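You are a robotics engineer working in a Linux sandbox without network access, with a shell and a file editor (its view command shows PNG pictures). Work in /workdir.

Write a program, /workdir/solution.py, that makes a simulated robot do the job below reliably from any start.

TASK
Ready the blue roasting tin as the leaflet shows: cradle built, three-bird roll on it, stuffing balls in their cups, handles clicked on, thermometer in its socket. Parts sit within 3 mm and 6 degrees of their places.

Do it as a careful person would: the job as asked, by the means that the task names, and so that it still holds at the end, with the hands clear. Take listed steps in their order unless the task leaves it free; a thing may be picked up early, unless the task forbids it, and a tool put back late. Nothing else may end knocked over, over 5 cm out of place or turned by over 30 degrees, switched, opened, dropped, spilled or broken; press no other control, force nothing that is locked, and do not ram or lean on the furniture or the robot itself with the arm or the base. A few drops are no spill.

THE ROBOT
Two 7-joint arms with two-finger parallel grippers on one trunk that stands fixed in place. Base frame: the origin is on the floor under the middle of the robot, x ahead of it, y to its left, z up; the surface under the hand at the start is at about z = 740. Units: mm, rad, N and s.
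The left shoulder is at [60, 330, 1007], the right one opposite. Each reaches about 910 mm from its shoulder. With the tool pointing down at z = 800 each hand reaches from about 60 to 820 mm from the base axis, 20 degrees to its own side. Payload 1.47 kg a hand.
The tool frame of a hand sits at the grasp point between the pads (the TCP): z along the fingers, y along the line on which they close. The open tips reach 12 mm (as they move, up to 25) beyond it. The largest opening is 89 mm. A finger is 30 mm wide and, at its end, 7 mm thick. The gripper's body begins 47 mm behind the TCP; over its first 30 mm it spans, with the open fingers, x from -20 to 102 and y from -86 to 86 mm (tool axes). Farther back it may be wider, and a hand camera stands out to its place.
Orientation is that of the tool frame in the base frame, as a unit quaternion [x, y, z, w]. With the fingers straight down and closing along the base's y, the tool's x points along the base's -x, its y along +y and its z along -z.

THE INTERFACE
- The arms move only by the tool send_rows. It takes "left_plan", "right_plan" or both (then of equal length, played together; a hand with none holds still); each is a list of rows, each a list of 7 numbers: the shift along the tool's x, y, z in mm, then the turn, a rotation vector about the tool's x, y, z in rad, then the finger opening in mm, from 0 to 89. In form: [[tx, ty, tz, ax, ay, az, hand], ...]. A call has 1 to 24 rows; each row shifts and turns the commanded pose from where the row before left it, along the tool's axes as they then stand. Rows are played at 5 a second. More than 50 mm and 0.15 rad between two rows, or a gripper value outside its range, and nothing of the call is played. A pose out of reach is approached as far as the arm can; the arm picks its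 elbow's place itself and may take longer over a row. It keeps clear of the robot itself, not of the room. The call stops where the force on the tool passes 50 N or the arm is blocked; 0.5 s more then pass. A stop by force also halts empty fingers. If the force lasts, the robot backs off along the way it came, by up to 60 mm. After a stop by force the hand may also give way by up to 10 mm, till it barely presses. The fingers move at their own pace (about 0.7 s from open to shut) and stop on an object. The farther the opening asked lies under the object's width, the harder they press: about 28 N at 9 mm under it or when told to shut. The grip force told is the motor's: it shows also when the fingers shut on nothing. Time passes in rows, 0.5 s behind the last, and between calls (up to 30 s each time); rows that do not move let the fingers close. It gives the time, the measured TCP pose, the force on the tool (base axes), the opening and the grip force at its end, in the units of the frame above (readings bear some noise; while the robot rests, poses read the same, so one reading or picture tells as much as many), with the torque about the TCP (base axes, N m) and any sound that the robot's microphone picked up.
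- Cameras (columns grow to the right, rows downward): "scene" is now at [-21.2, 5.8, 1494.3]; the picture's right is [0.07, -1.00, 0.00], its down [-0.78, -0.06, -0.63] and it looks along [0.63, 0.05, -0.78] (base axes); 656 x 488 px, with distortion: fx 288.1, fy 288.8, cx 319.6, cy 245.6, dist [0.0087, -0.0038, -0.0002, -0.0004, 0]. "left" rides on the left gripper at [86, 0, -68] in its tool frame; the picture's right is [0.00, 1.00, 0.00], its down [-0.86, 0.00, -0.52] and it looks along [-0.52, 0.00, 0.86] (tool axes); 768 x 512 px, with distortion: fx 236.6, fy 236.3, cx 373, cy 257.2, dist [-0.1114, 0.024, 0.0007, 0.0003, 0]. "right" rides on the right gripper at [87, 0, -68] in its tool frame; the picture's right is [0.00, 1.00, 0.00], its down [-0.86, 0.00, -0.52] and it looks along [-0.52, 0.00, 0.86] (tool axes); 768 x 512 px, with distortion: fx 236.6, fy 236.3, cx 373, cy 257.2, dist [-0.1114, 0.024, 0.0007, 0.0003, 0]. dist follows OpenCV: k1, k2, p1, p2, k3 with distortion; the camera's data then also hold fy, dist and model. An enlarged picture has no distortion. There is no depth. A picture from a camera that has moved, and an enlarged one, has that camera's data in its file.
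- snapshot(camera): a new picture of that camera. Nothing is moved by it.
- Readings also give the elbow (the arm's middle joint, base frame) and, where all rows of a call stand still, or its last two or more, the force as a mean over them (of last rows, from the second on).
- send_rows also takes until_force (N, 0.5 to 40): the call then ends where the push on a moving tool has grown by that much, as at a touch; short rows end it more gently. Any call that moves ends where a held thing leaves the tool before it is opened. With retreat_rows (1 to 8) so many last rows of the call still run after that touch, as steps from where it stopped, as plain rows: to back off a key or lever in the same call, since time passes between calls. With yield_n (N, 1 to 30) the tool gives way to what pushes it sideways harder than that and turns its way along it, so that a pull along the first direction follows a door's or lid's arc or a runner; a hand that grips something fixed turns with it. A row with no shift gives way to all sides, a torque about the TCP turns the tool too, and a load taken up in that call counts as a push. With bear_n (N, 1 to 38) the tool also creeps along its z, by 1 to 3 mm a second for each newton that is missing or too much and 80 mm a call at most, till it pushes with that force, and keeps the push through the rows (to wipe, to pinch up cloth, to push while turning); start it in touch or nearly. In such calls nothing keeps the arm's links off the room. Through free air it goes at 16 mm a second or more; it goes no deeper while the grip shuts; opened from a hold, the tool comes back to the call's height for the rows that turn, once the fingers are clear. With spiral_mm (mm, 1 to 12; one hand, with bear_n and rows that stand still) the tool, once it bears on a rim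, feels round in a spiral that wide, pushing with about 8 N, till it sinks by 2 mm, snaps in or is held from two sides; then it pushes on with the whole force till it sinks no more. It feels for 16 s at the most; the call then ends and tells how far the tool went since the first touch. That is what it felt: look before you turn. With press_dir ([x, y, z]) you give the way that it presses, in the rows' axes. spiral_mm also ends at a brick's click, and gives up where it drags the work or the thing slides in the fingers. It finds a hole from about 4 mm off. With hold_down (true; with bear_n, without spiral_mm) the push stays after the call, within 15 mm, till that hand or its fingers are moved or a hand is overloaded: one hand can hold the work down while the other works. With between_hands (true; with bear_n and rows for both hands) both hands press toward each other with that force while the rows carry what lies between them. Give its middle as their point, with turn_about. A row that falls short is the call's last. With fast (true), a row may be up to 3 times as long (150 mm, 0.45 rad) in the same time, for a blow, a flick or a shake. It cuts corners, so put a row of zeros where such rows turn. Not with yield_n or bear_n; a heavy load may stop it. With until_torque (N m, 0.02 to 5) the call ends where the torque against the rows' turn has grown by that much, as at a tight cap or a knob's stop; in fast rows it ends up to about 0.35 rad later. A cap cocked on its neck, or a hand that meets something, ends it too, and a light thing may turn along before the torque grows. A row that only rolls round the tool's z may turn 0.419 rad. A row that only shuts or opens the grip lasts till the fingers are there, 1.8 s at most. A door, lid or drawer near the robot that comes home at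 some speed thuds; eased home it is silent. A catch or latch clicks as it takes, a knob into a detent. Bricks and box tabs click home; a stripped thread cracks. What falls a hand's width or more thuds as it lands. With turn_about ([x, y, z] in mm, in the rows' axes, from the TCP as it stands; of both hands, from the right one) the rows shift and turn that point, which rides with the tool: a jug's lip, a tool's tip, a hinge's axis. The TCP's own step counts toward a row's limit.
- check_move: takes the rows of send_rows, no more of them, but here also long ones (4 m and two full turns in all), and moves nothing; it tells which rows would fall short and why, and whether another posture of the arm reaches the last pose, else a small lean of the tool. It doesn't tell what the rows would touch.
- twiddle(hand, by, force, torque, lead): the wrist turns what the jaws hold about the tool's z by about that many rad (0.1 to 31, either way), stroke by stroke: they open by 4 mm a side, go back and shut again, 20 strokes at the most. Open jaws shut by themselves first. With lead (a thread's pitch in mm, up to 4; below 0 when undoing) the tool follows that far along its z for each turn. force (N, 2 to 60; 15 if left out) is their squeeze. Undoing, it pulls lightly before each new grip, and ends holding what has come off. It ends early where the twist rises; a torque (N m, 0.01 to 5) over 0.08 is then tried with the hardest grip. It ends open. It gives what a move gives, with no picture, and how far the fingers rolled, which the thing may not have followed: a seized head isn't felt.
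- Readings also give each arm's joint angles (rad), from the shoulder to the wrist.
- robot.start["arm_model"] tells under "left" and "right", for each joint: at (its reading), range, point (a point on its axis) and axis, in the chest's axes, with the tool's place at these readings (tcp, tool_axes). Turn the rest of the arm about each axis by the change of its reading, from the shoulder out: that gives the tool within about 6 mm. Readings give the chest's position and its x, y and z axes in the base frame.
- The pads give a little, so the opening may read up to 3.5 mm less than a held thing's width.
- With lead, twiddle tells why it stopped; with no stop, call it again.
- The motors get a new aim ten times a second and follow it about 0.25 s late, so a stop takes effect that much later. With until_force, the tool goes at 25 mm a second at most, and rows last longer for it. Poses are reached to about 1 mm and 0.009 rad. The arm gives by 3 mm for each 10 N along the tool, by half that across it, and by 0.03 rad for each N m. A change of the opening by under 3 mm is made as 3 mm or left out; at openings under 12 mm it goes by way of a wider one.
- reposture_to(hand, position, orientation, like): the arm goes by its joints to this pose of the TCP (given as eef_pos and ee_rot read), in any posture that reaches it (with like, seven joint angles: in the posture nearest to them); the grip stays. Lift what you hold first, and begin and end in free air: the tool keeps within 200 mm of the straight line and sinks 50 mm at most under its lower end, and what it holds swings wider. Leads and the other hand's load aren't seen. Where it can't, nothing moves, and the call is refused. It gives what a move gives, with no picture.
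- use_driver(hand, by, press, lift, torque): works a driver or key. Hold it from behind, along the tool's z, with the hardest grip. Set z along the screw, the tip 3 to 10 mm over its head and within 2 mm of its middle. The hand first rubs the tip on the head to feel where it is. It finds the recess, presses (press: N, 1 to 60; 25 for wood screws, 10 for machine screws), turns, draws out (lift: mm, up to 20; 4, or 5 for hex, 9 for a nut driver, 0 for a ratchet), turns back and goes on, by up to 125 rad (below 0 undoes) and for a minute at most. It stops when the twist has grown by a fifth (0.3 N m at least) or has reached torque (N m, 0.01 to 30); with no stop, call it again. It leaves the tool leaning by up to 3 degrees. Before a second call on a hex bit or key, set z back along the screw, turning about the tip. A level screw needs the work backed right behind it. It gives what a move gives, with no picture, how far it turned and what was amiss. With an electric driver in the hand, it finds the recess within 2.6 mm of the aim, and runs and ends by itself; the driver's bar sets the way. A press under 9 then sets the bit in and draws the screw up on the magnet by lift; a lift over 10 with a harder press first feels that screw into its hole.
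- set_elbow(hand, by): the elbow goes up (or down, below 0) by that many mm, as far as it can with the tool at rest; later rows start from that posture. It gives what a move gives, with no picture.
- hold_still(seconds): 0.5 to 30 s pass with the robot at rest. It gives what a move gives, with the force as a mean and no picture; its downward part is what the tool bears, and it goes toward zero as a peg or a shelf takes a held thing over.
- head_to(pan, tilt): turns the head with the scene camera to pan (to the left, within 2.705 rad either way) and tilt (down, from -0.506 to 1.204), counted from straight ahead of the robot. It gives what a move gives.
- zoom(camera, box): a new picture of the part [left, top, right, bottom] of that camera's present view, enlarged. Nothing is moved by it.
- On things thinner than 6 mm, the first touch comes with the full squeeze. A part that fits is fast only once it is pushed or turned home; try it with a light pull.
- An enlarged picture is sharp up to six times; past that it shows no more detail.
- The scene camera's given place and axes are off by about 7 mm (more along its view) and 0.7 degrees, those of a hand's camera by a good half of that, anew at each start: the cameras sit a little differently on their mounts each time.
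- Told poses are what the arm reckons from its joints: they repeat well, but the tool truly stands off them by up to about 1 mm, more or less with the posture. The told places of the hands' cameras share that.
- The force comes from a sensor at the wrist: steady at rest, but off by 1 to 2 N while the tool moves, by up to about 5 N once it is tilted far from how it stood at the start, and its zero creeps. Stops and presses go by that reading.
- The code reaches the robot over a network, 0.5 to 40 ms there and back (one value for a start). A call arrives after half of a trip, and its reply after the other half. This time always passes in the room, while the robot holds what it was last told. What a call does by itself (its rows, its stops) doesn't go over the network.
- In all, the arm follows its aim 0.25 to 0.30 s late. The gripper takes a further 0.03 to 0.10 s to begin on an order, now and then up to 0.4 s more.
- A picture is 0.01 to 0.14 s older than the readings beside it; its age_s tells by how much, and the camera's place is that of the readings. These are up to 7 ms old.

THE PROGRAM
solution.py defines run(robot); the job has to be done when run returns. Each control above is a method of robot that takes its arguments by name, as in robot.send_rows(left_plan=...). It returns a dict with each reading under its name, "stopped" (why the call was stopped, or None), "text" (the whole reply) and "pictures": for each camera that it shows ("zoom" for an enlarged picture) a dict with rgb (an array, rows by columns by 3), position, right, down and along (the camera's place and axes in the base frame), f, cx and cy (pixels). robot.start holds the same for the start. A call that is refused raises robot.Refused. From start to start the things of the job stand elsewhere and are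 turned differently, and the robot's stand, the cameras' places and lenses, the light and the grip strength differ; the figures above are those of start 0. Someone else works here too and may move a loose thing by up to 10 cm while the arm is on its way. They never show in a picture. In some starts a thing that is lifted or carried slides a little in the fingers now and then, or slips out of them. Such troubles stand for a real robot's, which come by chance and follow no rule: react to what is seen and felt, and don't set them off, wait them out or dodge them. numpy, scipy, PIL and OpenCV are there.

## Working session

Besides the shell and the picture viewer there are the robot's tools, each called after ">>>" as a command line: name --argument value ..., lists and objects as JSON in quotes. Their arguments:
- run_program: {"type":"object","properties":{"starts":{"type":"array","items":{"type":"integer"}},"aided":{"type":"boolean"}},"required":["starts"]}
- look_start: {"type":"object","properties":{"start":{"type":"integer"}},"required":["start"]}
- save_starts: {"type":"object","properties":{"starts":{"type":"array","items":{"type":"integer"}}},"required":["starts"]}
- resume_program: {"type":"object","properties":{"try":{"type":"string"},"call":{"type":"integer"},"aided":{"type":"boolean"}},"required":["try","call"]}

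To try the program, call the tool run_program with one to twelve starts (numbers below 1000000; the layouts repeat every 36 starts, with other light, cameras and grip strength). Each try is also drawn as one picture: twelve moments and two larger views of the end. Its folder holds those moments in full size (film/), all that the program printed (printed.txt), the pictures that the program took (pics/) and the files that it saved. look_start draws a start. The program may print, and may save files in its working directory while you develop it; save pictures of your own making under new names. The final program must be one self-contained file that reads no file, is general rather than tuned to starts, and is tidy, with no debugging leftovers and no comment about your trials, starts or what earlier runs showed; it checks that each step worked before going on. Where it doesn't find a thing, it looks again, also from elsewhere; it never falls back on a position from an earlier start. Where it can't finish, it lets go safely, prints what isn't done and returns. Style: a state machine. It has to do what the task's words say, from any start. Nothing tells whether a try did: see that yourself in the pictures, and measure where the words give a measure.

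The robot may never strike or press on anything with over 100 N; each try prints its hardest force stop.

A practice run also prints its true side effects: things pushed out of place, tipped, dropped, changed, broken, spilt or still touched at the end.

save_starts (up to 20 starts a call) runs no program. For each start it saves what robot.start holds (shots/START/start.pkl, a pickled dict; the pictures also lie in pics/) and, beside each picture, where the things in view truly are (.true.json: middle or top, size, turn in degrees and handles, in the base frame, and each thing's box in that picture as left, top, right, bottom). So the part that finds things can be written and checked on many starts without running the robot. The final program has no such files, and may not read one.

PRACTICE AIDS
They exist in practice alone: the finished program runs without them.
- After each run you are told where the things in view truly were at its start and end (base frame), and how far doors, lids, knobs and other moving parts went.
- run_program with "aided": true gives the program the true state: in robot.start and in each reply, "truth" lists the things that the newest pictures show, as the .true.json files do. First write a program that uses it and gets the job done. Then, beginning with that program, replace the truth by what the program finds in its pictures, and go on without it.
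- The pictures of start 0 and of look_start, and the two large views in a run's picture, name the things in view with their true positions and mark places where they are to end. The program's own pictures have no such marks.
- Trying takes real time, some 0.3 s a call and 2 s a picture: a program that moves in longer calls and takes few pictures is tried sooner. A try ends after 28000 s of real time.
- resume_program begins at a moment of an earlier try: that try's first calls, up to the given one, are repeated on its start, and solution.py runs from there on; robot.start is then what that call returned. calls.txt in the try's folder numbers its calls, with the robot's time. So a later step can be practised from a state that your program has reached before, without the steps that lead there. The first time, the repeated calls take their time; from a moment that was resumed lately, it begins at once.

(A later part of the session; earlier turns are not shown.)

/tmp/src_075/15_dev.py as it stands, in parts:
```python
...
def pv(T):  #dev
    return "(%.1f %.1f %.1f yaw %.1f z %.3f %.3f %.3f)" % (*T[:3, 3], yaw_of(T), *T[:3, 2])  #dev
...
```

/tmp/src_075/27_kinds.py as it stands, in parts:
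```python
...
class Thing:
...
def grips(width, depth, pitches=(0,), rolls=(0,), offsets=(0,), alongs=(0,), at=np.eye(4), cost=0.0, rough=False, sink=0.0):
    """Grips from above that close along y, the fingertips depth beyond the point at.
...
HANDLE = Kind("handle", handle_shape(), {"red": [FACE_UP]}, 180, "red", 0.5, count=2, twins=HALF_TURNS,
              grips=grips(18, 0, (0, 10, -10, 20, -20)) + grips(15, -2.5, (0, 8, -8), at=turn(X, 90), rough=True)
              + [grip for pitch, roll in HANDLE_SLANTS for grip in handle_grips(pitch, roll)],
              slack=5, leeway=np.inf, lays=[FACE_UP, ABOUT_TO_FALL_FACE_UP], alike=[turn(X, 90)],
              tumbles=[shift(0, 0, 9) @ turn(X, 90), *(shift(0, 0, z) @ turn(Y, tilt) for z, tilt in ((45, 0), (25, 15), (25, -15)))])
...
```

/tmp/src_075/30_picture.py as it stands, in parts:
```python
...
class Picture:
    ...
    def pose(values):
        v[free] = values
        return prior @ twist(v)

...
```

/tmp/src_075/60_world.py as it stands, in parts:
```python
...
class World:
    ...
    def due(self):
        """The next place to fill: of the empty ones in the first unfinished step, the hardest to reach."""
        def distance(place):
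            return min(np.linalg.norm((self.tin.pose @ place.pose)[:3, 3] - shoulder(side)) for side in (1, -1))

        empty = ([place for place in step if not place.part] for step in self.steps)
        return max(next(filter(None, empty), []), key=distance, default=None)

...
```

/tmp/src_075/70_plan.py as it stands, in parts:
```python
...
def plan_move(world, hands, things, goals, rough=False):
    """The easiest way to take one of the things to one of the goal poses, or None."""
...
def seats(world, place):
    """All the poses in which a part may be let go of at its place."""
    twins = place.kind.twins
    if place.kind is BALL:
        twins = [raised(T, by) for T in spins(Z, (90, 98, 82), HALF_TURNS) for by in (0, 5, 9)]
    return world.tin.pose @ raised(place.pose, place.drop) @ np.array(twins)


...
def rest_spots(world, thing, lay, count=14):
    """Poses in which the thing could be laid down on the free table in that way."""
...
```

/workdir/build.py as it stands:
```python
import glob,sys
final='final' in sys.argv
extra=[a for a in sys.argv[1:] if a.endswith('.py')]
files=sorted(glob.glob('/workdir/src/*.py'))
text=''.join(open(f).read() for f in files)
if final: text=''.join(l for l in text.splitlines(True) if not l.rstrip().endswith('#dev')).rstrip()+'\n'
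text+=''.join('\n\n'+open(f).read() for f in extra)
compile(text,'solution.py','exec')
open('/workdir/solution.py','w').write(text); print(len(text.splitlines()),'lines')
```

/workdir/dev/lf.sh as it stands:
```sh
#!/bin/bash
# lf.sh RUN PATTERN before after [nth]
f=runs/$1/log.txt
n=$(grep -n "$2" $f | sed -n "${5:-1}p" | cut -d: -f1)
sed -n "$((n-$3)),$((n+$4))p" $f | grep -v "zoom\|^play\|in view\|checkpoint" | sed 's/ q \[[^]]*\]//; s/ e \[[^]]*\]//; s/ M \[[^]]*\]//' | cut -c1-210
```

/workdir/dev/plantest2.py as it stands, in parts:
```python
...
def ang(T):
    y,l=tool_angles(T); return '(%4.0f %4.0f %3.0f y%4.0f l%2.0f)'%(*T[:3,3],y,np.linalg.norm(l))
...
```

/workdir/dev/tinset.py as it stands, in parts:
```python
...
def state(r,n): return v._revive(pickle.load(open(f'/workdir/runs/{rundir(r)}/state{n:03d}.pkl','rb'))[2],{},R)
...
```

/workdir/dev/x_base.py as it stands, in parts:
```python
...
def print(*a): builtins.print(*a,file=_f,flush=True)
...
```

```bash
cd /workdir && dev/lf.sh 075_start146 "LOST handle" 0 200 3 | cut -c1-220 | head -150
```

```text
LOST handle
== INSPECT
    l t 1135.7 [463.59 192.01 888.83] F [-0.2 -0.2 -0.2] gap 7.2 0.1  
    l t 1137.9 [585.95 100.74 917.44] F [ 0.   0.  -0.2] gap 7.2 0.0  
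    l t 1139.9 [584.16  -1.78 917.44] F [-0.1  0.   0. ] gap 7.2 0.0  
  fit tin (565.0 60.5 739.7 yaw -89.8 z 0.000 0.001 1.000) moved [-0.05 -0.03 -0.31 -0.02 -0.03 -0.01] proof 0.83
  fit roll (565.9 60.4 803.4 yaw -90.5 z 0.000 0.000 1.000) moved [ 0.12  0.8   0.    0.    0.   -0.78] proof 0.66
  fit roll (566.9 60.3 803.3 yaw -89.3 z 0.000 -0.021 1.000) moved [ 0.2   1.88 -0.1   0.    1.18  0.44] proof 0.66
placed roll [ 0.12  0.8   0.    0.    0.   -0.78]
  fit ball (475.6 160.1 759.4 yaw -89.8 z 0.000 0.000 1.000) moved [-0.93 -3.36  0.1   0.    0.    0.  ] proof 0.95
placed ball [-0.93 -3.36  0.1   0.    0.    0.  ]
  fit ball (649.9 159.3 760.2 yaw -89.8 z 0.000 0.000 1.000) moved [ 0.55 -0.46  0.87  0.    0.    0.  ] proof 1.0
placed ball [ 0.55 -0.46  0.87  0.    0.    0.  ]
  fit ball (651.8 93.1 759.6 yaw -89.8 z 0.000 0.000 1.000) moved [0.77 1.14 0.33 0.   0.   0.  ] proof 1.0
placed ball [0.77 1.14 0.33 0.   0.   0.  ]
  fit ball (650.8 27.0 759.2 yaw -89.8 z 0.000 0.000 1.000) moved [ 0.86 -0.13 -0.1   0.    0.    0.  ] proof 1.0
placed ball [ 0.86 -0.13 -0.1   0.    0.    0.  ]
  fit ball (650.9 -38.4 759.5 yaw -89.8 z 0.000 0.000 1.000) moved [ 0.22 -0.27  0.24  0.    0.    0.  ] proof 1.0
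placed ball [ 0.22 -0.27  0.24  0.    0.    0.  ]
== CHOOSE
== SEARCH
    l t 1144.2 [488.62 144.4  925.54] F [ 0.  -0.7 -0.3] gap 88.5 0.0  
    l t 1146.4 [392.36 290.35 933.24] F [ 0.1 -0.5 -0.2] gap 88.5 0.1  
    l t 1148.7 [391.63 270.9  933.24] F [-0.2 -0.2 -0.1] gap 88.5 0.1  
    l t 1151.0 [390.36 247.01 932.94] F [ 0.2 -0.1 -0.1] gap 88.5 0.1  
    l t 1153.3 [371.64 240.33 933.54] F [-0.1 -0.4  0.1] gap 88.5 0.1  
    l t 1155.7 [349.48 231.36 933.34] F [-0.2 -0.4  0.1] gap 88.5 0.0  
searching [357.81 271.24 740.  ] [204, 205, 206]
strays handle [('(347.1 273.1 748.9 yaw 68.7 z 0.931 -0.364 0.011)', 0.85)]
== CHOOSE
move left handle (375.2 342.1 774.5 yaw -21.3 z -0.081 0.032 -0.996) -> (345.0 264.8 774.5 yaw -21.3 z -0.081 0.032 -0.996) False
== AIM
    l t 1179.8 [356.93 264.74 889.03] F [-0.1 -0.2  0.1] gap 0.0 23.1  
    l t 1182.2 [364.02 297.56 844.13] F [ 0.1 -0.4  0.1] gap 0.0 22.6  
    l t 1184.0 [380.22 339.86 844.43] F [-0.1 -0.5  0.1] gap 0.0 23.0  
  fit handle (347.6 272.9 749.6 yaw 68.5 z 0.930 -0.367 -0.006) moved [ 0.02  0.67  0.52  0.96 -0.2   0.31] proof 0.9
  fit handle (349.0 272.9 751.9 yaw 67.7 z 0.925 -0.379 -0.026) moved [ 0.52  2.93  1.87  2.07 -0.97  1.55] proof 0.84
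  fit handle (345.7 273.6 746.9 yaw 68.8 z 0.006 -0.003 -1.000) moved [-0.02 -1.96 -1.57 90.22 -0.06 -0.2 ] proof 0.58
  fit handle (344.7 273.8 745.5 yaw 69.1 z 0.105 -0.049 -0.993) moved [-0.18 -3.33 -2.56 83.93 -0.14 -0.83] proof 0.71
== DRAG
    l t 1193.8 [378.22 340.26 806.83] F [-0.1 -0.3  0. ] gap 0.0 22.2  
  fit handle (347.6 272.6 749.6 yaw 68.4 z 0.930 -0.367 -0.006) moved [-0.25  0.    0.09 -0.   -0.02 -0.  ] proof 0.89
    l t 1196.8 [375.32 341.56 775.43] F [-0.3  0.   0.1] gap 0.0 23.1  
    l t 1200.7 [345.42 264.16 775.63] F [0.3 1.1 2. ] gap 0.0 23.0  
    l t 1202.7 [350.62 261.46 845.03] F [ 0.4 -0.1  0.1] gap 0.0 22.2  
== SURVEY
    l t 1205.8 [ 520.52  199.6  1100.34] F [0.1 0.1 0.1] gap 0.0 23.0  
    l t 1207.5 [ 229.62  360.6  1199.84] F [ 0.2 -0.3 -0.1] gap 0.0 22.6  
leaflet (783.2 90.3 740.0 yaw -0.1 z 0.000 0.000 1.000) 0.85
handle red [0.69]
  found handle (317.1 198.5 747.5 yaw 68.1 z 0.000 0.000 1.000)
== CHOOSE
move left handle (317.1 198.5 772.5 yaw -111.9 z -0.000 0.000 -1.000) -> (564.7 155.5 857.7 yaw 0.2 z 0.000 -0.000 -1.000) True
== AIM
    l t 1211.6 [ 520.02  200.7  1100.84] F [-0.2  0.   0.1] gap 0.0 22.8  
    l t 1214.8 [ 468.86  194.81 1018.54] F [ 0.1 -0.2  0. ] gap 28.1 0.1  
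    l t 1217.4 [410.13 187.8  923.34] F [-0.3  0.   0.1] gap 28.1 0.1  
    l t 1219.8 [358.25 181.45 842.04] F [-0.2 -0.2  0.1] gap 28.1 0.1  
    l t 1221.6 [317.45 198.05 841.94] F [-0.2 -0.5 -0.1] gap 28.1 0.1  
  fit handle (315.2 198.1 746.5 yaw 68.4 z 0.007 -0.002 1.000) moved [-1.06  1.59 -0.95  0.43  0.07  0.32] proof 0.58
  fit handle (315.3 197.0 748.6 yaw 67.2 z 0.062 -0.089 0.994) moved [-2.04  1.13  1.06  5.24 -3.38 -0.75] proof 0.64
  fit handle (316.2 197.0 751.3 yaw 68.5 z 0.931 -0.366 0.004) moved [-1.72  0.27  3.84 89.78  0.37  0.31] proof 0.87
  fit handle (316.4 196.8 752.4 yaw 68.4 z 0.929 -0.368 0.031) moved [-1.76 -0.02  4.92 88.25  0.14  0.34] proof 0.88
== CHOOSE
move left handle (301.3 202.8 773.8 yaw -111.5 z -0.081 0.032 -0.996) -> (363.5 147.8 773.8 yaw -111.5 z -0.081 0.032 -0.996) False
== AIM
    l t 1238.2 [348.32 183.66 838.53] F [ 0.2 -0.2  0.1] gap 0.0 22.9  
    l t 1240.0 [307.12 200.66 843.03] F [ 0.1 -0.4  0.3] gap 0.0 23.2  
  fit handle (316.2 197.1 750.5 yaw 68.5 z 0.930 -0.367 0.009) moved [ 0.08 -0.83 -0.06 -0.28 -0.04  0.06] proof 0.85
  fit handle (314.3 197.8 751.3 yaw 68.5 z 0.903 -0.356 -0.240) moved [ 0.07 -0.04 -2.04 14.09 -0.05  0.06] proof 0.85
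  fit handle (314.9 197.6 750.5 yaw 68.5 z 0.015 -0.007 -1.000) moved [ 0.1  -0.85 -1.42 89.3  -0.06  0.03] proof 0.58
  fit handle (315.3 197.6 747.3 yaw 69.2 z -0.116 -0.001 -0.993) moved [ 0.24 -4.07 -1.11 96.38 -1.5  -2.37] proof 0.62
== DRAG
    l t 1249.7 [304.02 201.96 805.03] F [ 0.   0.1 -0.1] gap 0.0 22.6  
  fit handle (316.2 197.7 750.5 yaw 67.9 z 0.927 -0.376 0.009) moved [ 0.58  0.   -0.21  0.   -0.56 -0.  ] proof 0.86
    l t 1252.9 [301.22 202.56 775.53] F [0.  0.  0.5] gap 0.0 22.9 stopped in row 11 (left hand): the force on the tool changed by as much as was asked; the  
    l t 1256.9 [363.92 147.16 775.53] F [ 0.  -0.3 -0.1] gap 0.0 22.7  
    l t 1258.9 [369.22 144.36 845.33] F [ 0.  -0.2 -0.4] gap 0.0 23.0  
== SURVEY
    l t 1261.3 [417.41 162.01 925.53] F [ 0.  -0.3 -0.2] gap 0.0 23.1  
    l t 1263.9 [ 472.55  182.51 1018.93] F [ 0.1 -0.4 -0.4] gap 0.0 23.0  
    l t 1266.3 [ 520.82  199.6  1099.94] F [ 0.1 -0.1 -0.1] gap 0.0 22.7  
    l t 1268.0 [ 229.63  359.8  1199.64] F [ 0.  -0.2  0. ] gap 0.0 22.6  
leaflet (783.3 90.6 740.0 yaw -0.0 z 0.000 0.000 1.000) 0.85
handle red [0.69]
  found handle (381.5 154.1 747.5 yaw 71.3 z 0.000 0.000 1.000)
== CHOOSE
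move left handle (381.5 154.1 772.5 yaw -108.7 z -0.000 0.000 -1.000) -> (564.7 155.5 857.7 yaw 0.2 z 0.000 -0.000 -1.000) True
== AIM
    l t 1272.1 [ 520.22  200.   1100.24] F [ 0.1 -0.3 -0.1] gap 0.0 22.5  
    l t 1275.3 [ 462.66  190.21 1018.94] F [-0.1 -0.1 -0.2] gap 28.1 0.0  
    l t 1277.9 [396.33 179.01 923.24] F [ 0.  -0.3  0. ] gap 28.1 0.0  
    l t 1280.3 [339.06 169.15 841.64] F [-0.1  0.  -0.2] gap 28.1 0.0  
    l t 1282.1 [381.86 154.25 841.84] F [-0.2  0.  -0.4] gap 28.1 0.0  
  fit handle (379.3 153.5 750.7 yaw 71.7 z 0.001 0.001 1.000) moved [-1.27  1.89  3.15  0.01  0.09  0.35] proof 0.59
  fit handle (380.3 153.7 750.0 yaw 71.6 z -0.118 0.044 0.992) moved [-0.82  0.93  2.55 -7.21  0.23  0.32] proof 0.62
  fit handle (380.1 153.5 750.3 yaw 71.3 z 0.947 -0.320 -0.003) moved [-1.07  1.14  2.83 90.2   0.36 -0.37] proof 0.9
  fit handle (379.9 153.4 750.9 yaw 71.3 z 0.947 -0.322 -0.023) moved [-1.22  1.26  3.35 91.3   0.99 -1.14] proof 0.91
== CHOOSE
move left handle (404.9 223.7 774.5 yaw -18.7 z -0.083 0.028 -0.996) -> (378.3 145.1 774.5 yaw -18.7 z -0.083 0.028 -0.996) False
== AIM
    l t 1299.9 [388.83 167.14 842.33] F [ 0.  -0.1 -0.3] gap 0.0 23.1  
    l t 1302.5 [396.12 179.97 843.23] F [ 0.  -0.3 -0.3] gap 0.0 22.8  
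    l t 1304.4 [411.22 221.67 843.23] F [ 0.1 -0.2 -0.3] gap 0.0 22.5  
  fit handle (380.8 153.2 749.7 yaw 71.6 z 0.949 -0.315 -0.011) moved [-0.05 -0.65  0.83  0.42  0.29  0.61] proof 0.89
  fit handle (381.6 153.1 750.9 yaw 70.9 z 0.945 -0.326 -0.020) moved [ 0.16  0.6   1.57  0.92 -0.36  1.7 ] proof 0.87
  fit handle (378.9 153.7 747.0 yaw 71.9 z -0.006 -0.003 -1.000) moved [-0.12 -3.29 -1.15 90.09  0.58 -0.25] proof 0.53
  fit handle (378.1 153.8 745.9 yaw 72.0 z 0.111 -0.043 -0.993) moved [-0.31 -4.44 -1.99 82.97  0.59 -0.4 ] proof 0.71
== DRAG
    l t 1314.8 [407.82 222.87 805.73] F [ 0.  -0.1 -0.1] gap 0.0 22.8  
  fit handle (381.0 153.3 749.7 yaw 71.6 z 0.949 -0.316 -0.011) moved [ 0.14  0.    0.1   0.   -0.05  0.  ] proof 0.88
    l t 1317.8 [405.72 224.47 774.23] F [ 0.  -0.1  0. ] gap 0.0 22.9  
    l t 1321.9 [379.32 144.67 774.53] F [0.6 0.9 1.4] gap 0.0 22.8  
    l t 1323.8 [384.72 142.77 843.93] F [ 0.1 -0.1 -0.1] gap 0.0 23.2  
== SURVEY
    l t 1326.7 [ 520.02  200.5  1099.94] F [ 0.1 -0.1  0. ] gap 0.0 22.9  
    l t 1328.5 [ 230.32  359.9  1200.24] F [ 0.2 -0.4  0. ] gap 0.0 22.5  
```

```bash
cd /workdir && cat src/70_plan.py; cat dev/why.py
```

```text
# ---------------------------------------------------------------- choosing grips and paths

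HOVER, LEAST_ROOM = 70.0, 0.6


@dataclass(eq=False)
class Move:
    """One hand takes a thing with the tool at pick, and lets go of it with the tool at put.

    place is None where the thing is only shifted, and grip too where the fingers, open by opening, only drag it.
    stopover holds the pose on the table that the thing is shifted to, if one is planned."""

    hand: Hand
    thing: Thing
    grip: Grip
    opening: float
    pick: np.ndarray
    put: np.ndarray
    place: Place = None
    stopover: tuple = ()


def backed(T, by=HOVER):
    return T @ shift(0, 0, -by)


class Options:
    """Tool poses for one end of a move, by grip, site and twin. The room round one is checked once it is a favourite.

    The fingers open by spread beyond the grip's width, and the tool needs room to rise by lift. ease widens the arm's limits."""

    def __init__(self, hand, holds, sites, clutter_at, spread, lift=50, ease=0.0):
        self.hand, self.holds, self.clutter_at, self.spread, self.lift = hand, holds, clutter_at, spread, lift
        self.poses = poses = sites @ np.array([grip.pose for grip in holds])[:, None, None]
        lean = np.degrees(np.arccos(np.clip(-poses[..., 2, 2], -1, 1)))
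        heights = sites[..., 2, 3] - sites[..., 2, 3].min(-1, keepdims=True)
        self.costs = np.where(lean < 62, 0.03 * lean + 0.5 * heights, np.inf)
        for variants in (poses, backed(poses), raised(poses, lift)):
            able = np.isfinite(self.costs)
            self.costs[able] += strain(hand.side, variants[able], ease) / 3
        for T in hand.failures:
            self.costs += 6 * (np.abs(poses - T).max(-2) @ [25, 25, 25, 1] < 9)
        self.checked = np.zeros(self.costs.shape, bool)

    def best(self):
        return self.costs.reshape(len(self.costs), -1).min(1)

    def favourite(self, k):
        return (k, *np.unravel_index(self.costs[k].argmin(), self.costs.shape[1:]))

    def settled(self, k):
        """Whether the favourite with grip k has been checked before; checks it otherwise."""
        index = self.favourite(k)
        if self.checked[index]:
            return True
        T, clutter, shut, room = self.poses[index], self.clutter_at(index[1]), self.holds[k].width, 12.0
        wide, risen = shut + self.spread, raised(T, self.lift)
        for pose, gap in ((T, wide), (T, shut), (backed(T, 20), wide), (backed(T), wide), (raised(T, 0.4 * self.lift), shut),
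                          (risen, shut)):
            room = clutter.round_hand(pose, gap, room) if room > LEAST_ROOM else room
        for pose in (T, backed(T), risen):
            room = min(room, clutter.round_arm(self.hand.side, pose) / 2) if room > LEAST_ROOM else room
        self.costs[index] += 6 / room - 6 / 12 if room > LEAST_ROOM else np.inf
        self.checked[index] = True
        return False


def best_pair(pairs):
    """Of pairs of Options (picks and puts, one pair a hand, the first preferred) the easiest two poses with the same grip.

    Returns the hand, the grip, the site's number and the two poses; None if there are none."""
    holds = pairs[0][0].holds
    extras = np.add.outer(0.7 * np.arange(len(pairs)), [grip.cost for grip in holds])
    totals = np.array([picks.best() + puts.best() for picks, puts in pairs]) + extras
    while np.isfinite(totals.min()):
        choice, k = np.unravel_index(totals.argmin(), totals.shape)
        picks, puts = pairs[choice]
        if all(options.settled(k) for options in sorted((puts, picks), key=lambda options: options.costs.size)):
            pick = picks.favourite(k)
            return picks.hand, holds[k], pick[1], picks.poses[pick], puts.poses[puts.favourite(k)]
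        totals[choice, k] = picks.costs[k].min() + puts.costs[k].min() + extras[choice, k]
    return None


def plan_move(world, hands, things, goals, rough=False):
    """The easiest way to take one of the things to one of the goal poses, or None."""
    kind = things[0].kind
    holds = [grip for grip in kind.grips if rough or not grip.rough]
    starts = np.array([thing.pose for thing in things])[:, None] @ np.array(kind.twins)
    round_thing = functools.cache(lambda k: world.clutter(things[k]))
    round_goal = world.clutter(things[0] if len(things) == 1 else None)
    found = best_pair([(Options(hand, holds, starts, round_thing, kind.margin),
                        Options(hand, holds, np.array(goals)[None], lambda _: round_goal, kind.slack)) for hand in hands])
    if found is None:
        return None
    hand, grip, site, pick, put = found
    return Move(hand, things[site], grip, grip.width + kind.margin, pick, put, stopover=(put @ inverse(grip.pose),))


def plan_put(world, hand, width, goals):
    """The best of the goal poses for the thing that the hand holds, or None."""
    held, clutter = world.held, world.clutter()
    puts = Options(hand, [Grip(inverse(held.pose), width)], np.array(goals)[None], lambda _: clutter, held.kind.slack,
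                   ease=0.08)
    while np.isfinite(puts.best()[0]):
        if puts.settled(0):
            return goals[puts.favourite(0)[2]]
    return None


def seats(world, place):
    """All the poses in which a part may be let go of at its place."""
    twins = place.kind.twins
    if place.kind is BALL:
        twins = [raised(T, by) for T in spins(Z, (90, 98, 82), HALF_TURNS) for by in (0, 5, 9)]
    return world.tin.pose @ raised(place.pose, place.drop) @ np.array(twins)


def free_spots(world, without=None):
    """Spots on the free table in front of the robot, the handiest first."""
    xs, ys = np.arange(max(world.bounds()[0][0] + 60, 300), 640, 20), np.arange(-300, 400, 20)
    spots = np.array([spot for spot in itertools.product(xs, ys) if world.floor((*spot, 0)) == TABLE])
    spots = spots[cKDTree(world.clutter(without).points[:, :2]).query(spots)[0] > 45]
    return spots[np.argsort(np.linalg.norm((spots - [400, 0]) * [1, 1.3], axis=1))]


def rest_spots(world, thing, lay, count=14):
    """Poses in which the thing could be laid down on the free table in that way."""
    kind, low = thing.kind, world.bounds()[0]
    taken, chosen, poses = cKDTree(world.clutter(thing).points[:, :2]), [], []
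    yaws = np.arange(0, 360 if lay[2, 2] < 0.9 else kind.period or 1, 30)
    for spot in free_spots(world, thing):
        if len(chosen) < count and all(np.linalg.norm(spot - other) > 50 for other in chosen):
            turned = [flat(*spot, TABLE, yaw) @ lay for yaw in yaws]
            turned = [T for T in turned if taken.query(carry(T, kind.shape.skin[::5])[:, :2])[0].min() > 25
                      and carry(T, kind.shape.skin)[:, 0].min() > low[0] + 25]
            chosen, poses = chosen + [spot] * bool(turned), poses + turned
    return poses


def plan_relay(world, hands, things, goals):
    """A move to a spot on the table from which the goals are reached: at once, or by way of the kind's earlier lays."""
    kind = things[0].kind
    for remove, lay in enumerate(kind.lays):
        stops, reached = [Thing(kind, T) for T in rest_spots(world, things[0], lay)], []
        for _ in range(4):
            onward = plan_move(world, world.hands, stops, goals, rough=remove > 0) if stops and len(goals) else None
            if not onward:
                break
            reached += list(onward.thing.pose @ np.array(kind.twins))
            move = plan_move(world, hands, things, reached[-len(kind.twins):], rough=True)
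            if move:
                return move
            stops.remove(onward.thing)
        goals = reached
    return None


@functools.cache
def hooks():
    """Poses of the shut fingers just behind a handle, down at the floor or only over its upper edge.

    The origin is on the floor, and x points into the handle's side."""
    outline, poses = Shape(1.5), []
    for (low, high), k in itertools.product(finger_boxes(0)[:3], (1, -1)):
        outline.box(low * [1, k, 1], high * [1, k, 1], edges=True)
    for lean, bearing, yaw in itertools.product((5, 16, 27, 36, 44, 51), range(0, 360, 30), range(0, 360, 30)):
        T = tool_pose((0, 0, 0), yaw, lean * turn(Z, bearing)[:2, 0])
        for height, play in ((2.5, 3), (9, 1.5)):
            points = carry(T, outline.points)
            lowest = points[:, 2].min()
            points = points[points[:, 2] < lowest + 16 - height]
            front = points[points[:, 0] > points[:, 0].max() - 1.5]
            if front[:, 2].min() < lowest + 3 or np.ptp(points[:, 0]) < 50:
                pose = shift(-play - points[:, 0].max(), -front[:, 1].mean(), height - lowest) @ T
                poses.append(Grip(pose, 0, 0.05 * (20 - np.ptp(front[:, 1])) + 0.03 * np.ptp(points[:, 0]) + 0.2 * height))
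    return poses


def pushed(thing, contact, step):
    """Where a thing on the floor goes when a point of it is pushed along by a short step."""
    lever = contact - thing.pose[:3, 3]
    spread = thing.kind.shape.skin.var(0).sum()
    angle = np.degrees(np.cross(lever, step)[2] / (spread + lever[:2] @ lever[:2]))
    return Thing(thing.kind, flat(*contact + step, angle) @ shift(*-contact) @ thing.pose)


def shoves(world, thing):
    """For each place at a handle's sides and ends: its pose, the poses to which it could be pushed, and what each gains."""
    clutter, spot = world.clutter(thing), free_spots(world)[0]
    base = flat(*thing.pose[:2, 3], world.floor(thing.pose[:3, 3]), yaw_of(thing.pose))
    faces = [flat(along, -9, 0, 90) for along in (0, 25, -25, 52, -52)] + [shift(-66)]
    least, tall = min(clutter.gap_to(thing.skin) - 0.5, 4), cKDTree(clutter.tall[:, :2])

    def remoteness(thing):
        headroom = min(tall.query(thing.pose[:2, 3])[0], 70)
        return np.linalg.norm(thing.skin[:, :2] - spot, axis=1).mean() - 2 * min(clutter.gap_to(thing.skin), 12) - 1.5 * headroom

    for face in (base @ twin @ face for twin in HALF_TURNS for face in faces):
        ends, gains = [], []
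        for skew in (0, 20, -20):
            step, moved = 10 * (face @ turn(Z, skew))[:3, 0], thing
            for count in range(1, 9):
                moved = pushed(moved, face[:3, 3] + (count - 1) * step, step)
                if clutter.gap_to(moved.skin) < least or apart(moved.pose, thing.pose)[1] > 35:
                    break
                gain = remoteness(thing) - remoteness(moved)
                if gain > 4:
                    ends, gains = ends + [shift(*(count + 0.3) * step) @ face], gains + [gain]
        if ends:
            yield face, np.array(ends), np.array(gains)


def plan_drag(world, hands, things):
    """A move that sets the shut fingers against one of the handles and brings it toward free room, or None."""
    choices = [(thing, *shove) for thing in things for shove in shoves(world, thing)]
    for thing, face, ends, gains in sorted(choices, key=lambda choice: -choice[-1].max()):
        clutter = world.clutter(thing)
        pairs = [[Options(hand, hooks(), sites, lambda _: clutter, 0, 0) for sites in (face[None, None], ends[None])]
                 for hand in hands]
        for _, puts in pairs:
            puts.costs -= 0.08 * gains
        found = best_pair(pairs)
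        if found:
            hand, _, _, pick, put = found
            if clutter.round(hand.side, (pick + put) / 2, 0) > LEAST_ROOM:
                return Move(hand, thing, None, 0, pick, put)
    return None


def plan_step(world, hands, things, place):
    """A move straight to the place, or else one that makes such a move possible."""
    goals = seats(world, place)
    move = plan_move(world, hands, things, goals)
    if move:
        move.place, move.stopover = place, ()
    move = move or plan_relay(world, hands, things, goals)
    return move or (plan_drag(world, hands, things) if place.kind is HANDLE else None)


def within_reach(side, T):
    """T, drawn in toward the shoulder as far as the arm needs."""
    inward = unit((shoulder(side) - T[:3, 3]) * [1, 1, 0])
    poses = np.array([shift(*(inward * by)) @ T for by in range(0, 200, 10)])
    return poses[(posture(side, poses)[0][:, 3] > 0.66).argmax()]


def detours(side, A, B):
    """Ways from A to B as lists of stops: straight, then over ever higher arches, then round by chance."""
    def lifted(T, height):
        return within_reach(side, raised(T, height - T[2, 3])) if height > T[2, 3] else T

    for height in (0, 850, 875, 900, 930, 970):
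        yield [A, lifted(A, height), lifted(B, height), B]
    random = np.random.default_rng(0)
    for k in range(400):
        stops = []
        for near, far in ((A, B), (B, A)):
            T = (near if random.random() < 0.7 else far).copy()
            T[:3, 3] = near[:3, 3] + (far - near)[:3, 3] * random.uniform(0, 0.5)
            scatter = (30 + k / 3) * random.normal([-0.4, -0.4 * side, 0.8], 0.7)
            scatter[2] = max(scatter[2], min(A[2, 3], B[2, 3]) - T[2, 3])
            stops.append(within_reach(side, shift(*scatter) @ T))
        yield [A, *stops, B]


def plan_path(hand, goal, clutter, load=None):
    """Straight legs from the hand's pose to goal that keep clear, or None. load: points on what the hand holds."""
    def room(T):
        space = clutter.round(hand.side, T, max(hand.opening, hand.gap), 16)
        if load is not None:
            points = carry(T, load)
            space = min(space, clutter.gap_to(points), points[:, 2].min() - TABLE)
        return space

    def passable(path):
        if np.abs(np.diff(posture(hand.side, path)[0], axis=0)).max() > 0.6:
            return False
        if np.isinf(strain(hand.side, path[2:], 0.15)).any():
            return False
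        needs = np.min([0.7 * space - 1 + 0.08 * np.linalg.norm(path[:, :3, 3] - T[:3, 3], axis=1)
                        for T, space in ends], 0)
        return all(room(path[k]) >= min(needs[k], 14) for k in np.random.default_rng(0).permutation(len(path)))

    ends = [(T, room(T)) for T in (hand.aim, goal)]
    for stops in detours(hand.side, hand.aim, goal):
        legs = [sweep(hand.side, A, B) for A, B in zip(stops, stops[1:]) if A is not B]
        if passable(np.concatenate(legs)):
            return legs
    return None


def stretches(legs, angle):
    """The legs, cut up and grouped so that the tool turns by about angle at most in a group: the elbow drifts as it turns."""
    groups = [[]]
    for leg in legs:
        first, *others = np.array_split(leg, int(sum(apart(A, B)[1] for A, B in zip(leg, leg[1:])) / angle) + 1)
        groups[-1].append(first)
        groups += [[piece] for piece in others]
    return groups


def viewpoint(hand, clutter, point, distance, twist_by=0.0):
    """A pose from which the hand's camera sees the point, the camera's side turned by twist_by from outward."""
    outward = unit((point - shoulder(hand.side))[:2])
    yaw = np.degrees(np.arctan2(outward[1], outward[0])) + twist_by
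    for farther, lean, slant in itertools.product((0, 40, 90), (0, 15, 30), (26, 13, 0)):
        T = tool_pose((0, 0, 0), yaw, outward * lean)
        ray = carry(T @ turn(Y, -slant), Z)
        T = shift(*(point - (distance + farther) * ray - carry(T, hand.camera_on_tool[:3, 3]))) @ T
        if strain(hand.side, T) < 3 and clutter.round(hand.side, T, hand.opening) > 18:
            return T
    return None


import sys; sys.path.insert(0,'/workdir/dev')
from plantest2 import *
# why.py RUN STATE KIND : best room of each grip for the loose thing
def why(w,hands,t):
    kind=t.kind; cl=w.clutter(t)
    for gi,g in enumerate(kind.grips):
        rows=[]
        for h in hands:
            for tw in kind.twins:
                T=t.pose@tw@g.pose; lean=np.degrees(np.arccos(-T[2,2]))
                if lean>62: continue
                st=[float(strain(h.side,P)) for P in (T,backed(T),raised(T,50))]
                wide=g.width+kind.margin
                rh=min(cl.round_hand(P,gp,12) for P,gp in ((T,wide),(T,g.width),(backed(T,20),wide),(backed(T),wide),(raised(T,20),g.width)))
                ra=min(cl.round_arm(h.side,P) for P in (T,backed(T),raised(T,50)))
                rows.append((np.isfinite(st).all(),round(min(rh,ra/2 if np.isfinite(ra) else -99),1),h.name[0],ang(T),np.round(st,1),round(rh,1),round(ra,1)))
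        rows.sort(key=lambda r:(not r[0],-r[1]))
        if rows: print(gi,'R' if g.rough else ' ',*rows[0][2:])
if __name__=='__main__':
    j=state(sys.argv[1],int(sys.argv[2])); w=j.world
    print('room',pv(w.room.pose),'tin',pv(w.tin.pose),'stand',w.stand and pv(w.stand.pose),len(w.lumps))
    for t in w.loose:
        if t.kind.name==sys.argv[3]: print(pv(t.pose)); why(w,j.hands,t)
```

```bash
cd /workdir && grep -n "^==" runs/075_start146/log.txt | tail -45 | head -24; grep -n "state" runs/075_start146/log.txt | tail -3; cat src/15_dev.py; sed -n 1,128p src/25_parts.py | grep -n -A22 "def handle_shape"
```

```text
1709:== INSPECT
1731:== CHOOSE
1733:== SEARCH
1755:== CHOOSE
1758:== AIM
1771:== GRASP
1784:== LIFT
1790:== RECOVER
1797:== INSPECT
1819:== CHOOSE
1821:== SEARCH
1843:== CHOOSE
1846:== AIM
1863:== GRASP
1876:== LIFT
1885:== CARRY
1894:== RECOVER
1901:== INSPECT
1925:== CHOOSE
1927:== SEARCH
1945:== CHOOSE
1948:== AIM
1961:== DRAG
1972:== SURVEY
import pickle, time, json  #dev
_LOG = []; _FITS = []; _CALLS = [0, 0, 0]  #dev
def log(*a):  #dev
    if not _LOG: _LOG.append(open("log.txt", "w") if "OFFLINE" not in globals() else None); np.set_printoptions(precision=2, suppress=True, linewidth=200)  #dev
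    print(*[round(float(v), 2) if isinstance(v, (float, np.floating)) else v for v in a], file=_LOG[0], flush=True)  #dev
def log_reply(h, r):  #dev
    _CALLS[0] += hasattr(h, 'aim')  #dev
    extra = [l for l in r["text"].split("\n") if not l.startswith(("left_", "right_", "t:", "chest", "head pan", "left joints al", "right joints al", "stopped in"))]  #dev
    e = untwist(inverse(h.aim) @ h.pose) if hasattr(h, "aim") else 0  #dev
    log("   ", h.name[0], "t", r["t"], h.pose[:3, 3], "e", e, "F", h.force, "M", h.torque, "gap", h.gap, h.squeeze, "q", "[" + " ".join("%.3f" % a for a in h.joints) + "]", (r["stopped"] or "")[:(300 if "left the" in (r["stopped"] or "") else 90)], " | ".join(extra)[:300])  #dev
def pv(T):  #dev
    return "(%.1f %.1f %.1f yaw %.1f z %.3f %.3f %.3f)" % (*T[:3, 3], yaw_of(T), *T[:3, 2])  #dev
STOP = [99]  #dev
def _plain(o, memo, robot):  #dev
    if id(o) in memo: return ("ref", memo[id(o)])  #dev
    if o is robot: return ("robot",)  #dev
    if type(o).__name__ == "Wrapped": return ("robot",)  #dev
    if isinstance(o, Kind): return ("kind", o.name if o.name != "rack" else [k for k, r in RACKS.items() if r.kind is o][0].name + " rack")  #dev
    if isinstance(o, (Clutter, Picture, Exception)): return ("v", None)  #dev
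    if isinstance(o, np.ndarray) and o.dtype == np.uint8: return ("rgb", o.shape)  #dev
    if isinstance(o, (list, tuple)): return (type(o).__name__, [_plain(x, memo, robot) for x in o])  #dev
    if isinstance(o, dict): return ("dict", [(_plain(k, memo, robot), _plain(x, memo, robot)) for k, x in o.items()])  #dev
    if type(o).__name__ in globals() and hasattr(o, "__dict__") and not isinstance(o, Enum):  #dev
        memo[id(o)] = n = len(memo); return ("obj", type(o).__name__, n, {k: _plain(x, memo, robot) for k, x in o.__dict__.items() if k != "cached"})  #dev
    return ("v", o) if not isinstance(o, Enum) else ("state", o.name)  #dev
def _revive(p, memo, robot):  #dev
    t = p[0]  #dev
    if t == "ref": return memo[p[1]]  #dev
    if t == "robot": return robot  #dev
    if t == "state": return State[p[1]]  #dev
    if t == "kind": return {**{k.name: k for k in globals().values() if isinstance(k, Kind)}, **{k.name + " rack": r.kind for k, r in RACKS.items()}}[p[1]]  #dev
    if t == "rgb": return np.zeros(p[1], np.uint8)  #dev
    if t in ("list", "tuple"): return {"list": list, "tuple": tuple}[t](_revive(x, memo, robot) for x in p[1])  #dev
    if t == "dict": return {_revive(k, memo, robot): _revive(x, memo, robot) for k, x in p[1]}  #dev
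    if t == "obj":  #dev
        memo[p[2]] = o = object.__new__(globals()[p[1]])  #dev
        if p[1] == "World": o.cached = (None, None)  #dev
        for k, x in p[3].items(): setattr(o, k, _revive(x, memo, robot))  #dev
        return o  #dev
    return p[1]  #dev
_STATES = []; _SEARCHES = []  #dev
def checkpoint(job, state):  #dev
    if "OFFLINE" in globals(): return  #dev
    if state.name in ("CHOOSE", "SEAT", "RECOVER", "CARRY", "FINISH", "RELEASE", "INSPECT", "DONE"):  #dev
        log("checkpoint", len(_STATES), "call", _CALLS[0] + _CALLS[2]); _STATES.append((state.name, _CALLS[0] + _CALLS[2], _plain(job, {}, job.robot)))  #dev
        pickle.dump(_STATES[-1], open("state%03d.pkl" % (len(_STATES) - 1), "wb")); pickle.dump(_FITS, open("fits.pkl", "wb"))  #dev
        if state.name == "CHOOSE" and len(job.world.placed) >= STOP[0]: Job.choose = lambda s: State.FINISH  #dev
56:def handle_shape():
57-    s = Shape(3.0).box((-66, -9, -7.5), (66, 9, 7.5), edges=True)
58-    s.spacing = 1.0
59-    for x, z in itertools.product((53, -53), (7.5, -7.5)):
60-        s.circle(3.3, z, shift(x))
61-    return s
62-
63-
64-def thermometer_shape():
65-    """Origin in the middle of the head, the stem along -z."""
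66-    return Shape(2.0).cylinder(19.5, -5.7, 5.7).circle(17.7, 6.7).cylinder(4, -63, -5.7, rims=(0,))
67-
68-
69-def stand_shape():
70-    return Shape(2.0).cylinder(28, 0, 5).cylinder(11, 5, 33).circle(4.4, 32)
71-
72-
73-def roll_shape():
74-    s = Shape(3.0).cylinder(28.9, -66, 66, ALONG_X, rims=()).cylinder(25.5, -73, 73, ALONG_X, rims=())
75-    s.rounds, s.solids[0, :, 3] = s.rounds[s.rounds[:, 6] > 28], s.solids[0, :, 3] - 1
76-    for x, side in itertools.product((-54.8, -27.4, 0, 27.4, 54.8), (0.9, -0.9)):
77-        s.circle(28.8, x + side, ALONG_X)
78-    return s.cylinder(23.8, -77.5, -73, ALONG_X, rims=(0,)).cylinder(23.8, 73, 77.5, ALONG_X, rims=(1,))
```

```bash
cd /workdir && grep -n "checkpoint" runs/075_start146/log.txt | tail -28 | tr '\n' ';'; echo; sed -n 1945,1948p runs/075_start146/log.txt | cut -c1-200; sed -n 1755,1900p runs/075_start146/log.txt | grep -v "zoom\|play" | sed -e 's/ e \[[^]]*\]//' -e 's/ q \[[^]]*\]//' | grep -A14 "== GRASP" | cut -c1-260
```

```text
1564:checkpoint 78 call 550;1580:checkpoint 79 call 556;1623:checkpoint 80 call 574;1669:checkpoint 81 call 594;1703:checkpoint 82 call 606;1710:checkpoint 83 call 608;1732:checkpoint 84 call 612;1756:checkpoint 85 call 623;1791:checkpoint 86 call 635;1798:checkpoint 87 call 637;1820:checkpoint 88 call 641;1844:checkpoint 89 call 652;1886:checkpoint 90 call 666;1895:checkpoint 91 call 669;1902:checkpoint 92 call 671;1926:checkpoint 93 call 676;1946:checkpoint 94 call 685;1988:checkpoint 95 call 703;2007:checkpoint 96 call 710;2051:checkpoint 97 call 729;2070:checkpoint 98 call 736;2112:checkpoint 99 call 754;2115:checkpoint 100 call 754;2128:checkpoint 101 call 760;2131:checkpoint 102 call 760;2144:checkpoint 103 call 766;2147:checkpoint 104 call 766;2149:checkpoint 105 call 766;
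== CHOOSE
checkpoint 94 call 685
move left handle (375.2 342.1 774.5 yaw -21.3 z -0.081 0.032 -0.996) -> (345.0 264.8 774.5 yaw -21.3 z -0.081 0.032 -0.996) False
== AIM
== GRASP
    l t 1046.2 [370.56 381.41 803.82] F [ 0.4 -0.2 -0.1] M [0.04 0.08 0.  ] gap 28.1 0.0  
  fit handle (360.1 383.0 747.9 yaw 177.1 z 0.001 -0.022 1.000) moved [ 0.08 -0.08  0.    0.   -0.   -0.04] proof 0.9
    l t 1049.1 [364.76 383.01 772.02] F [0.3 0.  0.1] M [0.02 0.07 0.  ] gap 28.1 0.1  
    l t 1050.0 [364.86 382.91 772.22] F [0.1 0.  0.1] M [ 0.04  0.04 -0.01] gap 17.9 25.5  
held [-0.34  0.75 -0.21 -0.09  0.1   0.  ]
  fit handle (360.3 384.0 747.6 yaw -2.7 z -0.002 -0.023 1.000) moved [ 0.02  0.13 -0.2  -0.1  -0.11  0.25] proof 0.84
  in hand [-0.34 -0.2  -0.01 -0.14  0.22 -0.23]
== LIFT
    l t 1051.9 [364.76 382.61 822.22] F [ 0.  -0.2  0. ] M [ 0.04  0.01 -0.01] gap 8.0 0.0 stopped in row 6 (left hand): the held thing left the tool; the commanded pose is now the measured one 
    l t 1052.7 [364.76 382.61 822.22] F [-0.3 -0.1  0. ] M [ 0.02 -0.03 -0.01] gap 8.0 0.0  
SETBACK the handle didn't come up
== RECOVER
checkpoint 86 call 635
    l t 1055.0 [364.36 382.71 862.22] F [-0.1 -0.1  0.2] M [0.03 0.01 0.  ] gap 8.0 0.1  
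--
== GRASP
    l t 1115.5 [376.59 376.77 805.17] F [ 0.1 -0.1  0.1] M [0.03 0.03 0.  ] gap 27.7 0.1  
  fit handle (368.0 379.9 747.8 yaw 156.7 z 0.002 0.016 1.000) moved [-0.31 -0.01 -0.    0.   -0.    0.02] proof 0.91
    l t 1118.4 [371.69 378.37 773.07] F [ 0.1  0.  -0.1] M [0.01 0.04 0.  ] gap 27.7 0.0  
    l t 1119.4 [371.69 378.37 773.17] F [ 0.  -0.2  0.3] M [0.   0.05 0.01] gap 17.9 27.4  
held [-0.05  0.28  0.69 -0.17  0.01 -0.13]
  fit handle (368.0 379.5 747.7 yaw 156.7 z 0.006 0.017 1.000) moved [-0.39  0.03 -0.14 -0.   -0.2   0.06] proof 0.86
  in hand [-0.55 -0.02  0.75  0.01  0.2  -0.06]
== LIFT
    l t 1121.2 [372.19 377.97 823.27] F [ 0.  -0.2 -0.6] M [ 0.04  0.03 -0.01] gap 17.9 27.9  
  fit handle (368.2 379.3 798.7 yaw 156.7 z -0.005 0.022 1.000) moved [ 0.31 -0.    0.9   0.    0.68 -0.  ] proof 0.83
  in hand [ 0.21 -0.02 -0.08  0.01 -0.48 -0.06]
  fit handle (368.2 379.3 799.0 yaw 156.7 z -0.009 0.024 1.000) moved [ 0.3  -0.    1.21  0.    0.95 -0.  ] proof 0.83
  in hand [ 0.37 -0.02 -0.39  0.01 -0.75 -0.06]
  slid? [0.82 0.83 0.83]
```

```bash
cd /workdir && python3 build.py >/dev/null; time python3 dev/why.py 075_start146 94 handle | head -12; python3 dev/why.py 075_start146 96 handle | head -9;  python3 dev/why.py 075_start146 98 handle | head -9; cat dev/plantest2.py | head -30
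```

```text
room (181.6 516.0 740.0 yaw 0.0 z 0.000 0.000 1.000) tin (565.1 60.5 740.0 yaw -89.8 z 0.000 0.000 1.000) stand (735.2 -40.0 740.0 yaw 0.0 z 0.000 0.000 1.000) 11519
(347.1 273.1 748.9 yaw 68.7 z 0.931 -0.364 0.011)
5 R l ( 347  273 776 y-111 l 1) [0.8 0.2 0.2] 12.0 76.4
6 R l ( 348  277 776 y-111 l 8) [1.1 0.5 0.5] 12.0 65.4
7 R l ( 345  270 776 y-111 l 8) [0.8 0.2 0.2] 12.0 78.2
room (181.6 516.0 740.0 yaw 0.0 z 0.000 0.000 1.000) tin (565.1 60.5 740.0 yaw -89.8 z 0.000 0.000 1.000) stand (735.2 -40.0 740.0 yaw 0.0 z 0.000 0.000 1.000) 11377
(316.2 197.0 751.3 yaw 68.5 z 0.931 -0.366 0.004)
5 R l ( 316  197 779 y-111 l 0) [0.7 0.1 0.1] 12.0 66.2
6 R l ( 317  201 779 y-112 l 8) [0.8 0.2 0.2] 12.0 75.6
7 R l ( 315  193 779 y-111 l 8) [0.6 0.2 0.2] 12.0 63.9
room (181.6 516.0 740.0 yaw 0.0 z 0.000 0.000 1.000) tin (565.1 60.5 740.0 yaw -89.8 z 0.000 0.000 1.000) stand (735.2 -40.0 740.0 yaw 0.0 z 0.000 0.000 1.000) 11457
(380.1 153.5 750.3 yaw 71.3 z 0.947 -0.320 -0.003)
5 R l ( 380  154 778 y-109 l 1) [0.6 0.1 0.1] 12.0 106.1
6 R l ( 381  157 778 y-109 l 8) [0.7 0.2 0.2] 12.0 104.5
7 R l ( 379  150 778 y-109 l 8) [0.4 0.2 0.2] 12.0 112.9
import sys; sys.path.insert(0,'/workdir/dev')
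from tinset import *
v.log=lambda *a:None
def ang(T):
    y,l=tool_angles(T); return '(%4.0f %4.0f %3.0f y%4.0f l%2.0f)'%(*T[:3,3],y,np.linalg.norm(l))
def job_of(k):
    for r in sorted(glob.glob(f'/workdir/runs/0[2-9][0-9]_start{k}'),reverse=True):
        r=r.split('/')[-1]
        for n in range(4):
            try: j=state(r,n)
            except Exception as e: break
            if j.world.tin and not j.world.placed and not j.world.held and not any(j.world.missing(kd) for kd in PARTS[:5]):
                j.world.steps=leaflet_steps(); return j
def play(w,hands,verbose=False,stop=None):
    for h in hands: h.aim=h.pose=h.gate.copy()
    out=[]
    for it in range(30):
        pl=w.due()
        if not pl or pl.kind is stop: break
        kind=pl.kind; t0=time.time(); things=[t for t in w.loose if t.kind is kind]
        if not things: out.append('no '+kind.name); break
        m=plan_step(w,hands,things,pl)
        if not m: out.append(kind.name+':NONE'); t=things[0]; out.append(str(t.pose[:3,3].round())+str((w.tin.pose@pl.pose)[:3,3].round())); w.loose.remove(t); pl.part=t; t.pose=w.tin.pose@pl.pose; continue
        t1=time.time(); h=m.hand; s=h.name[0]
        if h is not hands[0]:
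            if plan_path(hands[0],hands[0].gate,w.clutter()) is None: s+='!park'
            hands[0].aim=hands[0].gate.copy(); hands.reverse()
        if not m.grip:
            h.opening=h.gap=m.opening; s+='!to'*(plan_path(h,backed(m.pick),w.clutter()) is None); h.aim=backed(m.put); d=(m.put-m.pick)[:3,3]; L=np.linalg.norm(d); d=d/L
            loc=carry(inverse(m.thing.pose),carry(m.pick,(0,0,24))); dl=m.thing.pose[:3,:3].T@d
real	0m0.761s
user	0m0.816s
sys	0m0.087s
```

```bash
cd /workdir && cat > dev/t146.py <<'EOF'
import sys; sys.path.insert(0,'/workdir/dev')
from plantest2 import *
j=state('075_start146',int(sys.argv[1])); w=j.world; hands=j.hands
things=[t for t in w.loose if t.kind is HANDLE]; kind=HANDLE
goals=seats(w,w.due())
print([pv(T) for h in hands for T in h.failures])
for remove, lay in enumerate(kind.lays):
    stops, reached = [Thing(kind, T) for T in rest_spots(w, things[0], lay)], []
    print('lay',remove,len(stops))
    for _ in range(4):
        onward = plan_move(w, w.hands, stops, goals, rough=remove > 0) if stops and len(goals) else None
        if not onward: print('no onward'); break
        print(' onward',pv(onward.thing.pose),ang(onward.pick),ang(onward.put), kind.grips.index(onward.grip))
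        reached += list(onward.thing.pose @ np.array(kind.twins))
        move = plan_move(w, hands, things, reached[-len(kind.twins):], rough=True)
        print('  move',move and (ang(move.pick),ang(move.put)))
        stops.remove(onward.thing)
    goals=reached
    m=plan_move(w,hands,things,[s.pose@tw for s in stops for tw in kind.twins],rough=True)
    print('any stop',m and (ang(m.pick),ang(m.put),pv(m.stopover[0])))
EOF
time python3 dev/t146.py 94; grep -n "ABOUT_TO_FALL" -r dev/*.py src/*.py | cut -c1-160 | head
```

```text
['(611.8 355.3 777.2 yaw -85.1 z 0.000 -0.003 -1.000)', '(573.0 155.3 856.2 yaw 0.3 z -0.342 -0.002 -0.940)', '(568.9 155.4 857.3 yaw 0.2 z -0.174 -0.001 -0.985)', '(342.2 143.8 772.8 yaw -120.0 z -0.087 -0.150 -0.985)']
lay 0 55
 onward (340.0 140.0 747.5 yaw 150.0 z 0.000 0.000 1.000) ( 340  140 772 y -30 l 0) ( 565  155 858 y   0 l 0) 0
  move None
 onward (340.0 140.0 747.5 yaw 120.0 z 0.000 0.000 1.000) ( 340  140 772 y -60 l 0) ( 565  155 858 y   0 l 0) 0
  move None
 onward (400.0 120.0 747.5 yaw 90.0 z 0.000 0.000 1.000) ( 400  120 772 y -90 l 0) ( 565  155 858 y   0 l 0) 0
  move None
 onward (340.0 140.0 747.5 yaw 0.0 z 0.000 0.000 1.000) ( 340  140 772 y   0 l 0) ( 565  155 858 y   0 l 0) 0
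  move None
any stop None
lay 1 110
 onward (300.0 180.0 753.0 yaw 60.0 z 0.557 -0.321 0.766) ( 311  174 775 y  60 l30) ( 404  120 772 y -90 l10) 18
  move None
 onward (340.0 140.0 753.0 yaw 60.0 z 0.557 -0.321 0.766) ( 351  134 775 y  60 l30) ( 404  120 772 y -90 l10) 18
  move None
 onward (300.0 180.0 753.0 yaw 90.0 z 0.643 -0.000 0.766) ( 312  180 775 y  90 l30) ( 404  120 772 y -90 l10) 18
  move None
 onward (340.0 140.0 753.0 yaw 90.0 z 0.643 -0.000 0.766) ( 352  140 775 y  90 l30) ( 404  120 772 y -90 l10) 18
  move None
any stop ('( 347  273 776 y-111 l 1)', '( 318  169 771 y  60 l50)', '(300.0 180.0 753.0 yaw 60.0 z -0.557 0.321 0.766)')
src/27_kinds.py:101:FACE_UP, ABOUT_TO_FALL_FACE_UP = shift(0, 0, 7.5), shift(0, 0, 13) @ turn(X, 40)
src/27_kinds.py:138:              slack=5, leeway=np.inf, lays=[FACE_UP, ABOUT_TO_FALL_FACE_UP], alike=[turn(X, 90)],
real	0m7.818s
user	0m7.796s
sys	0m0.149s
```

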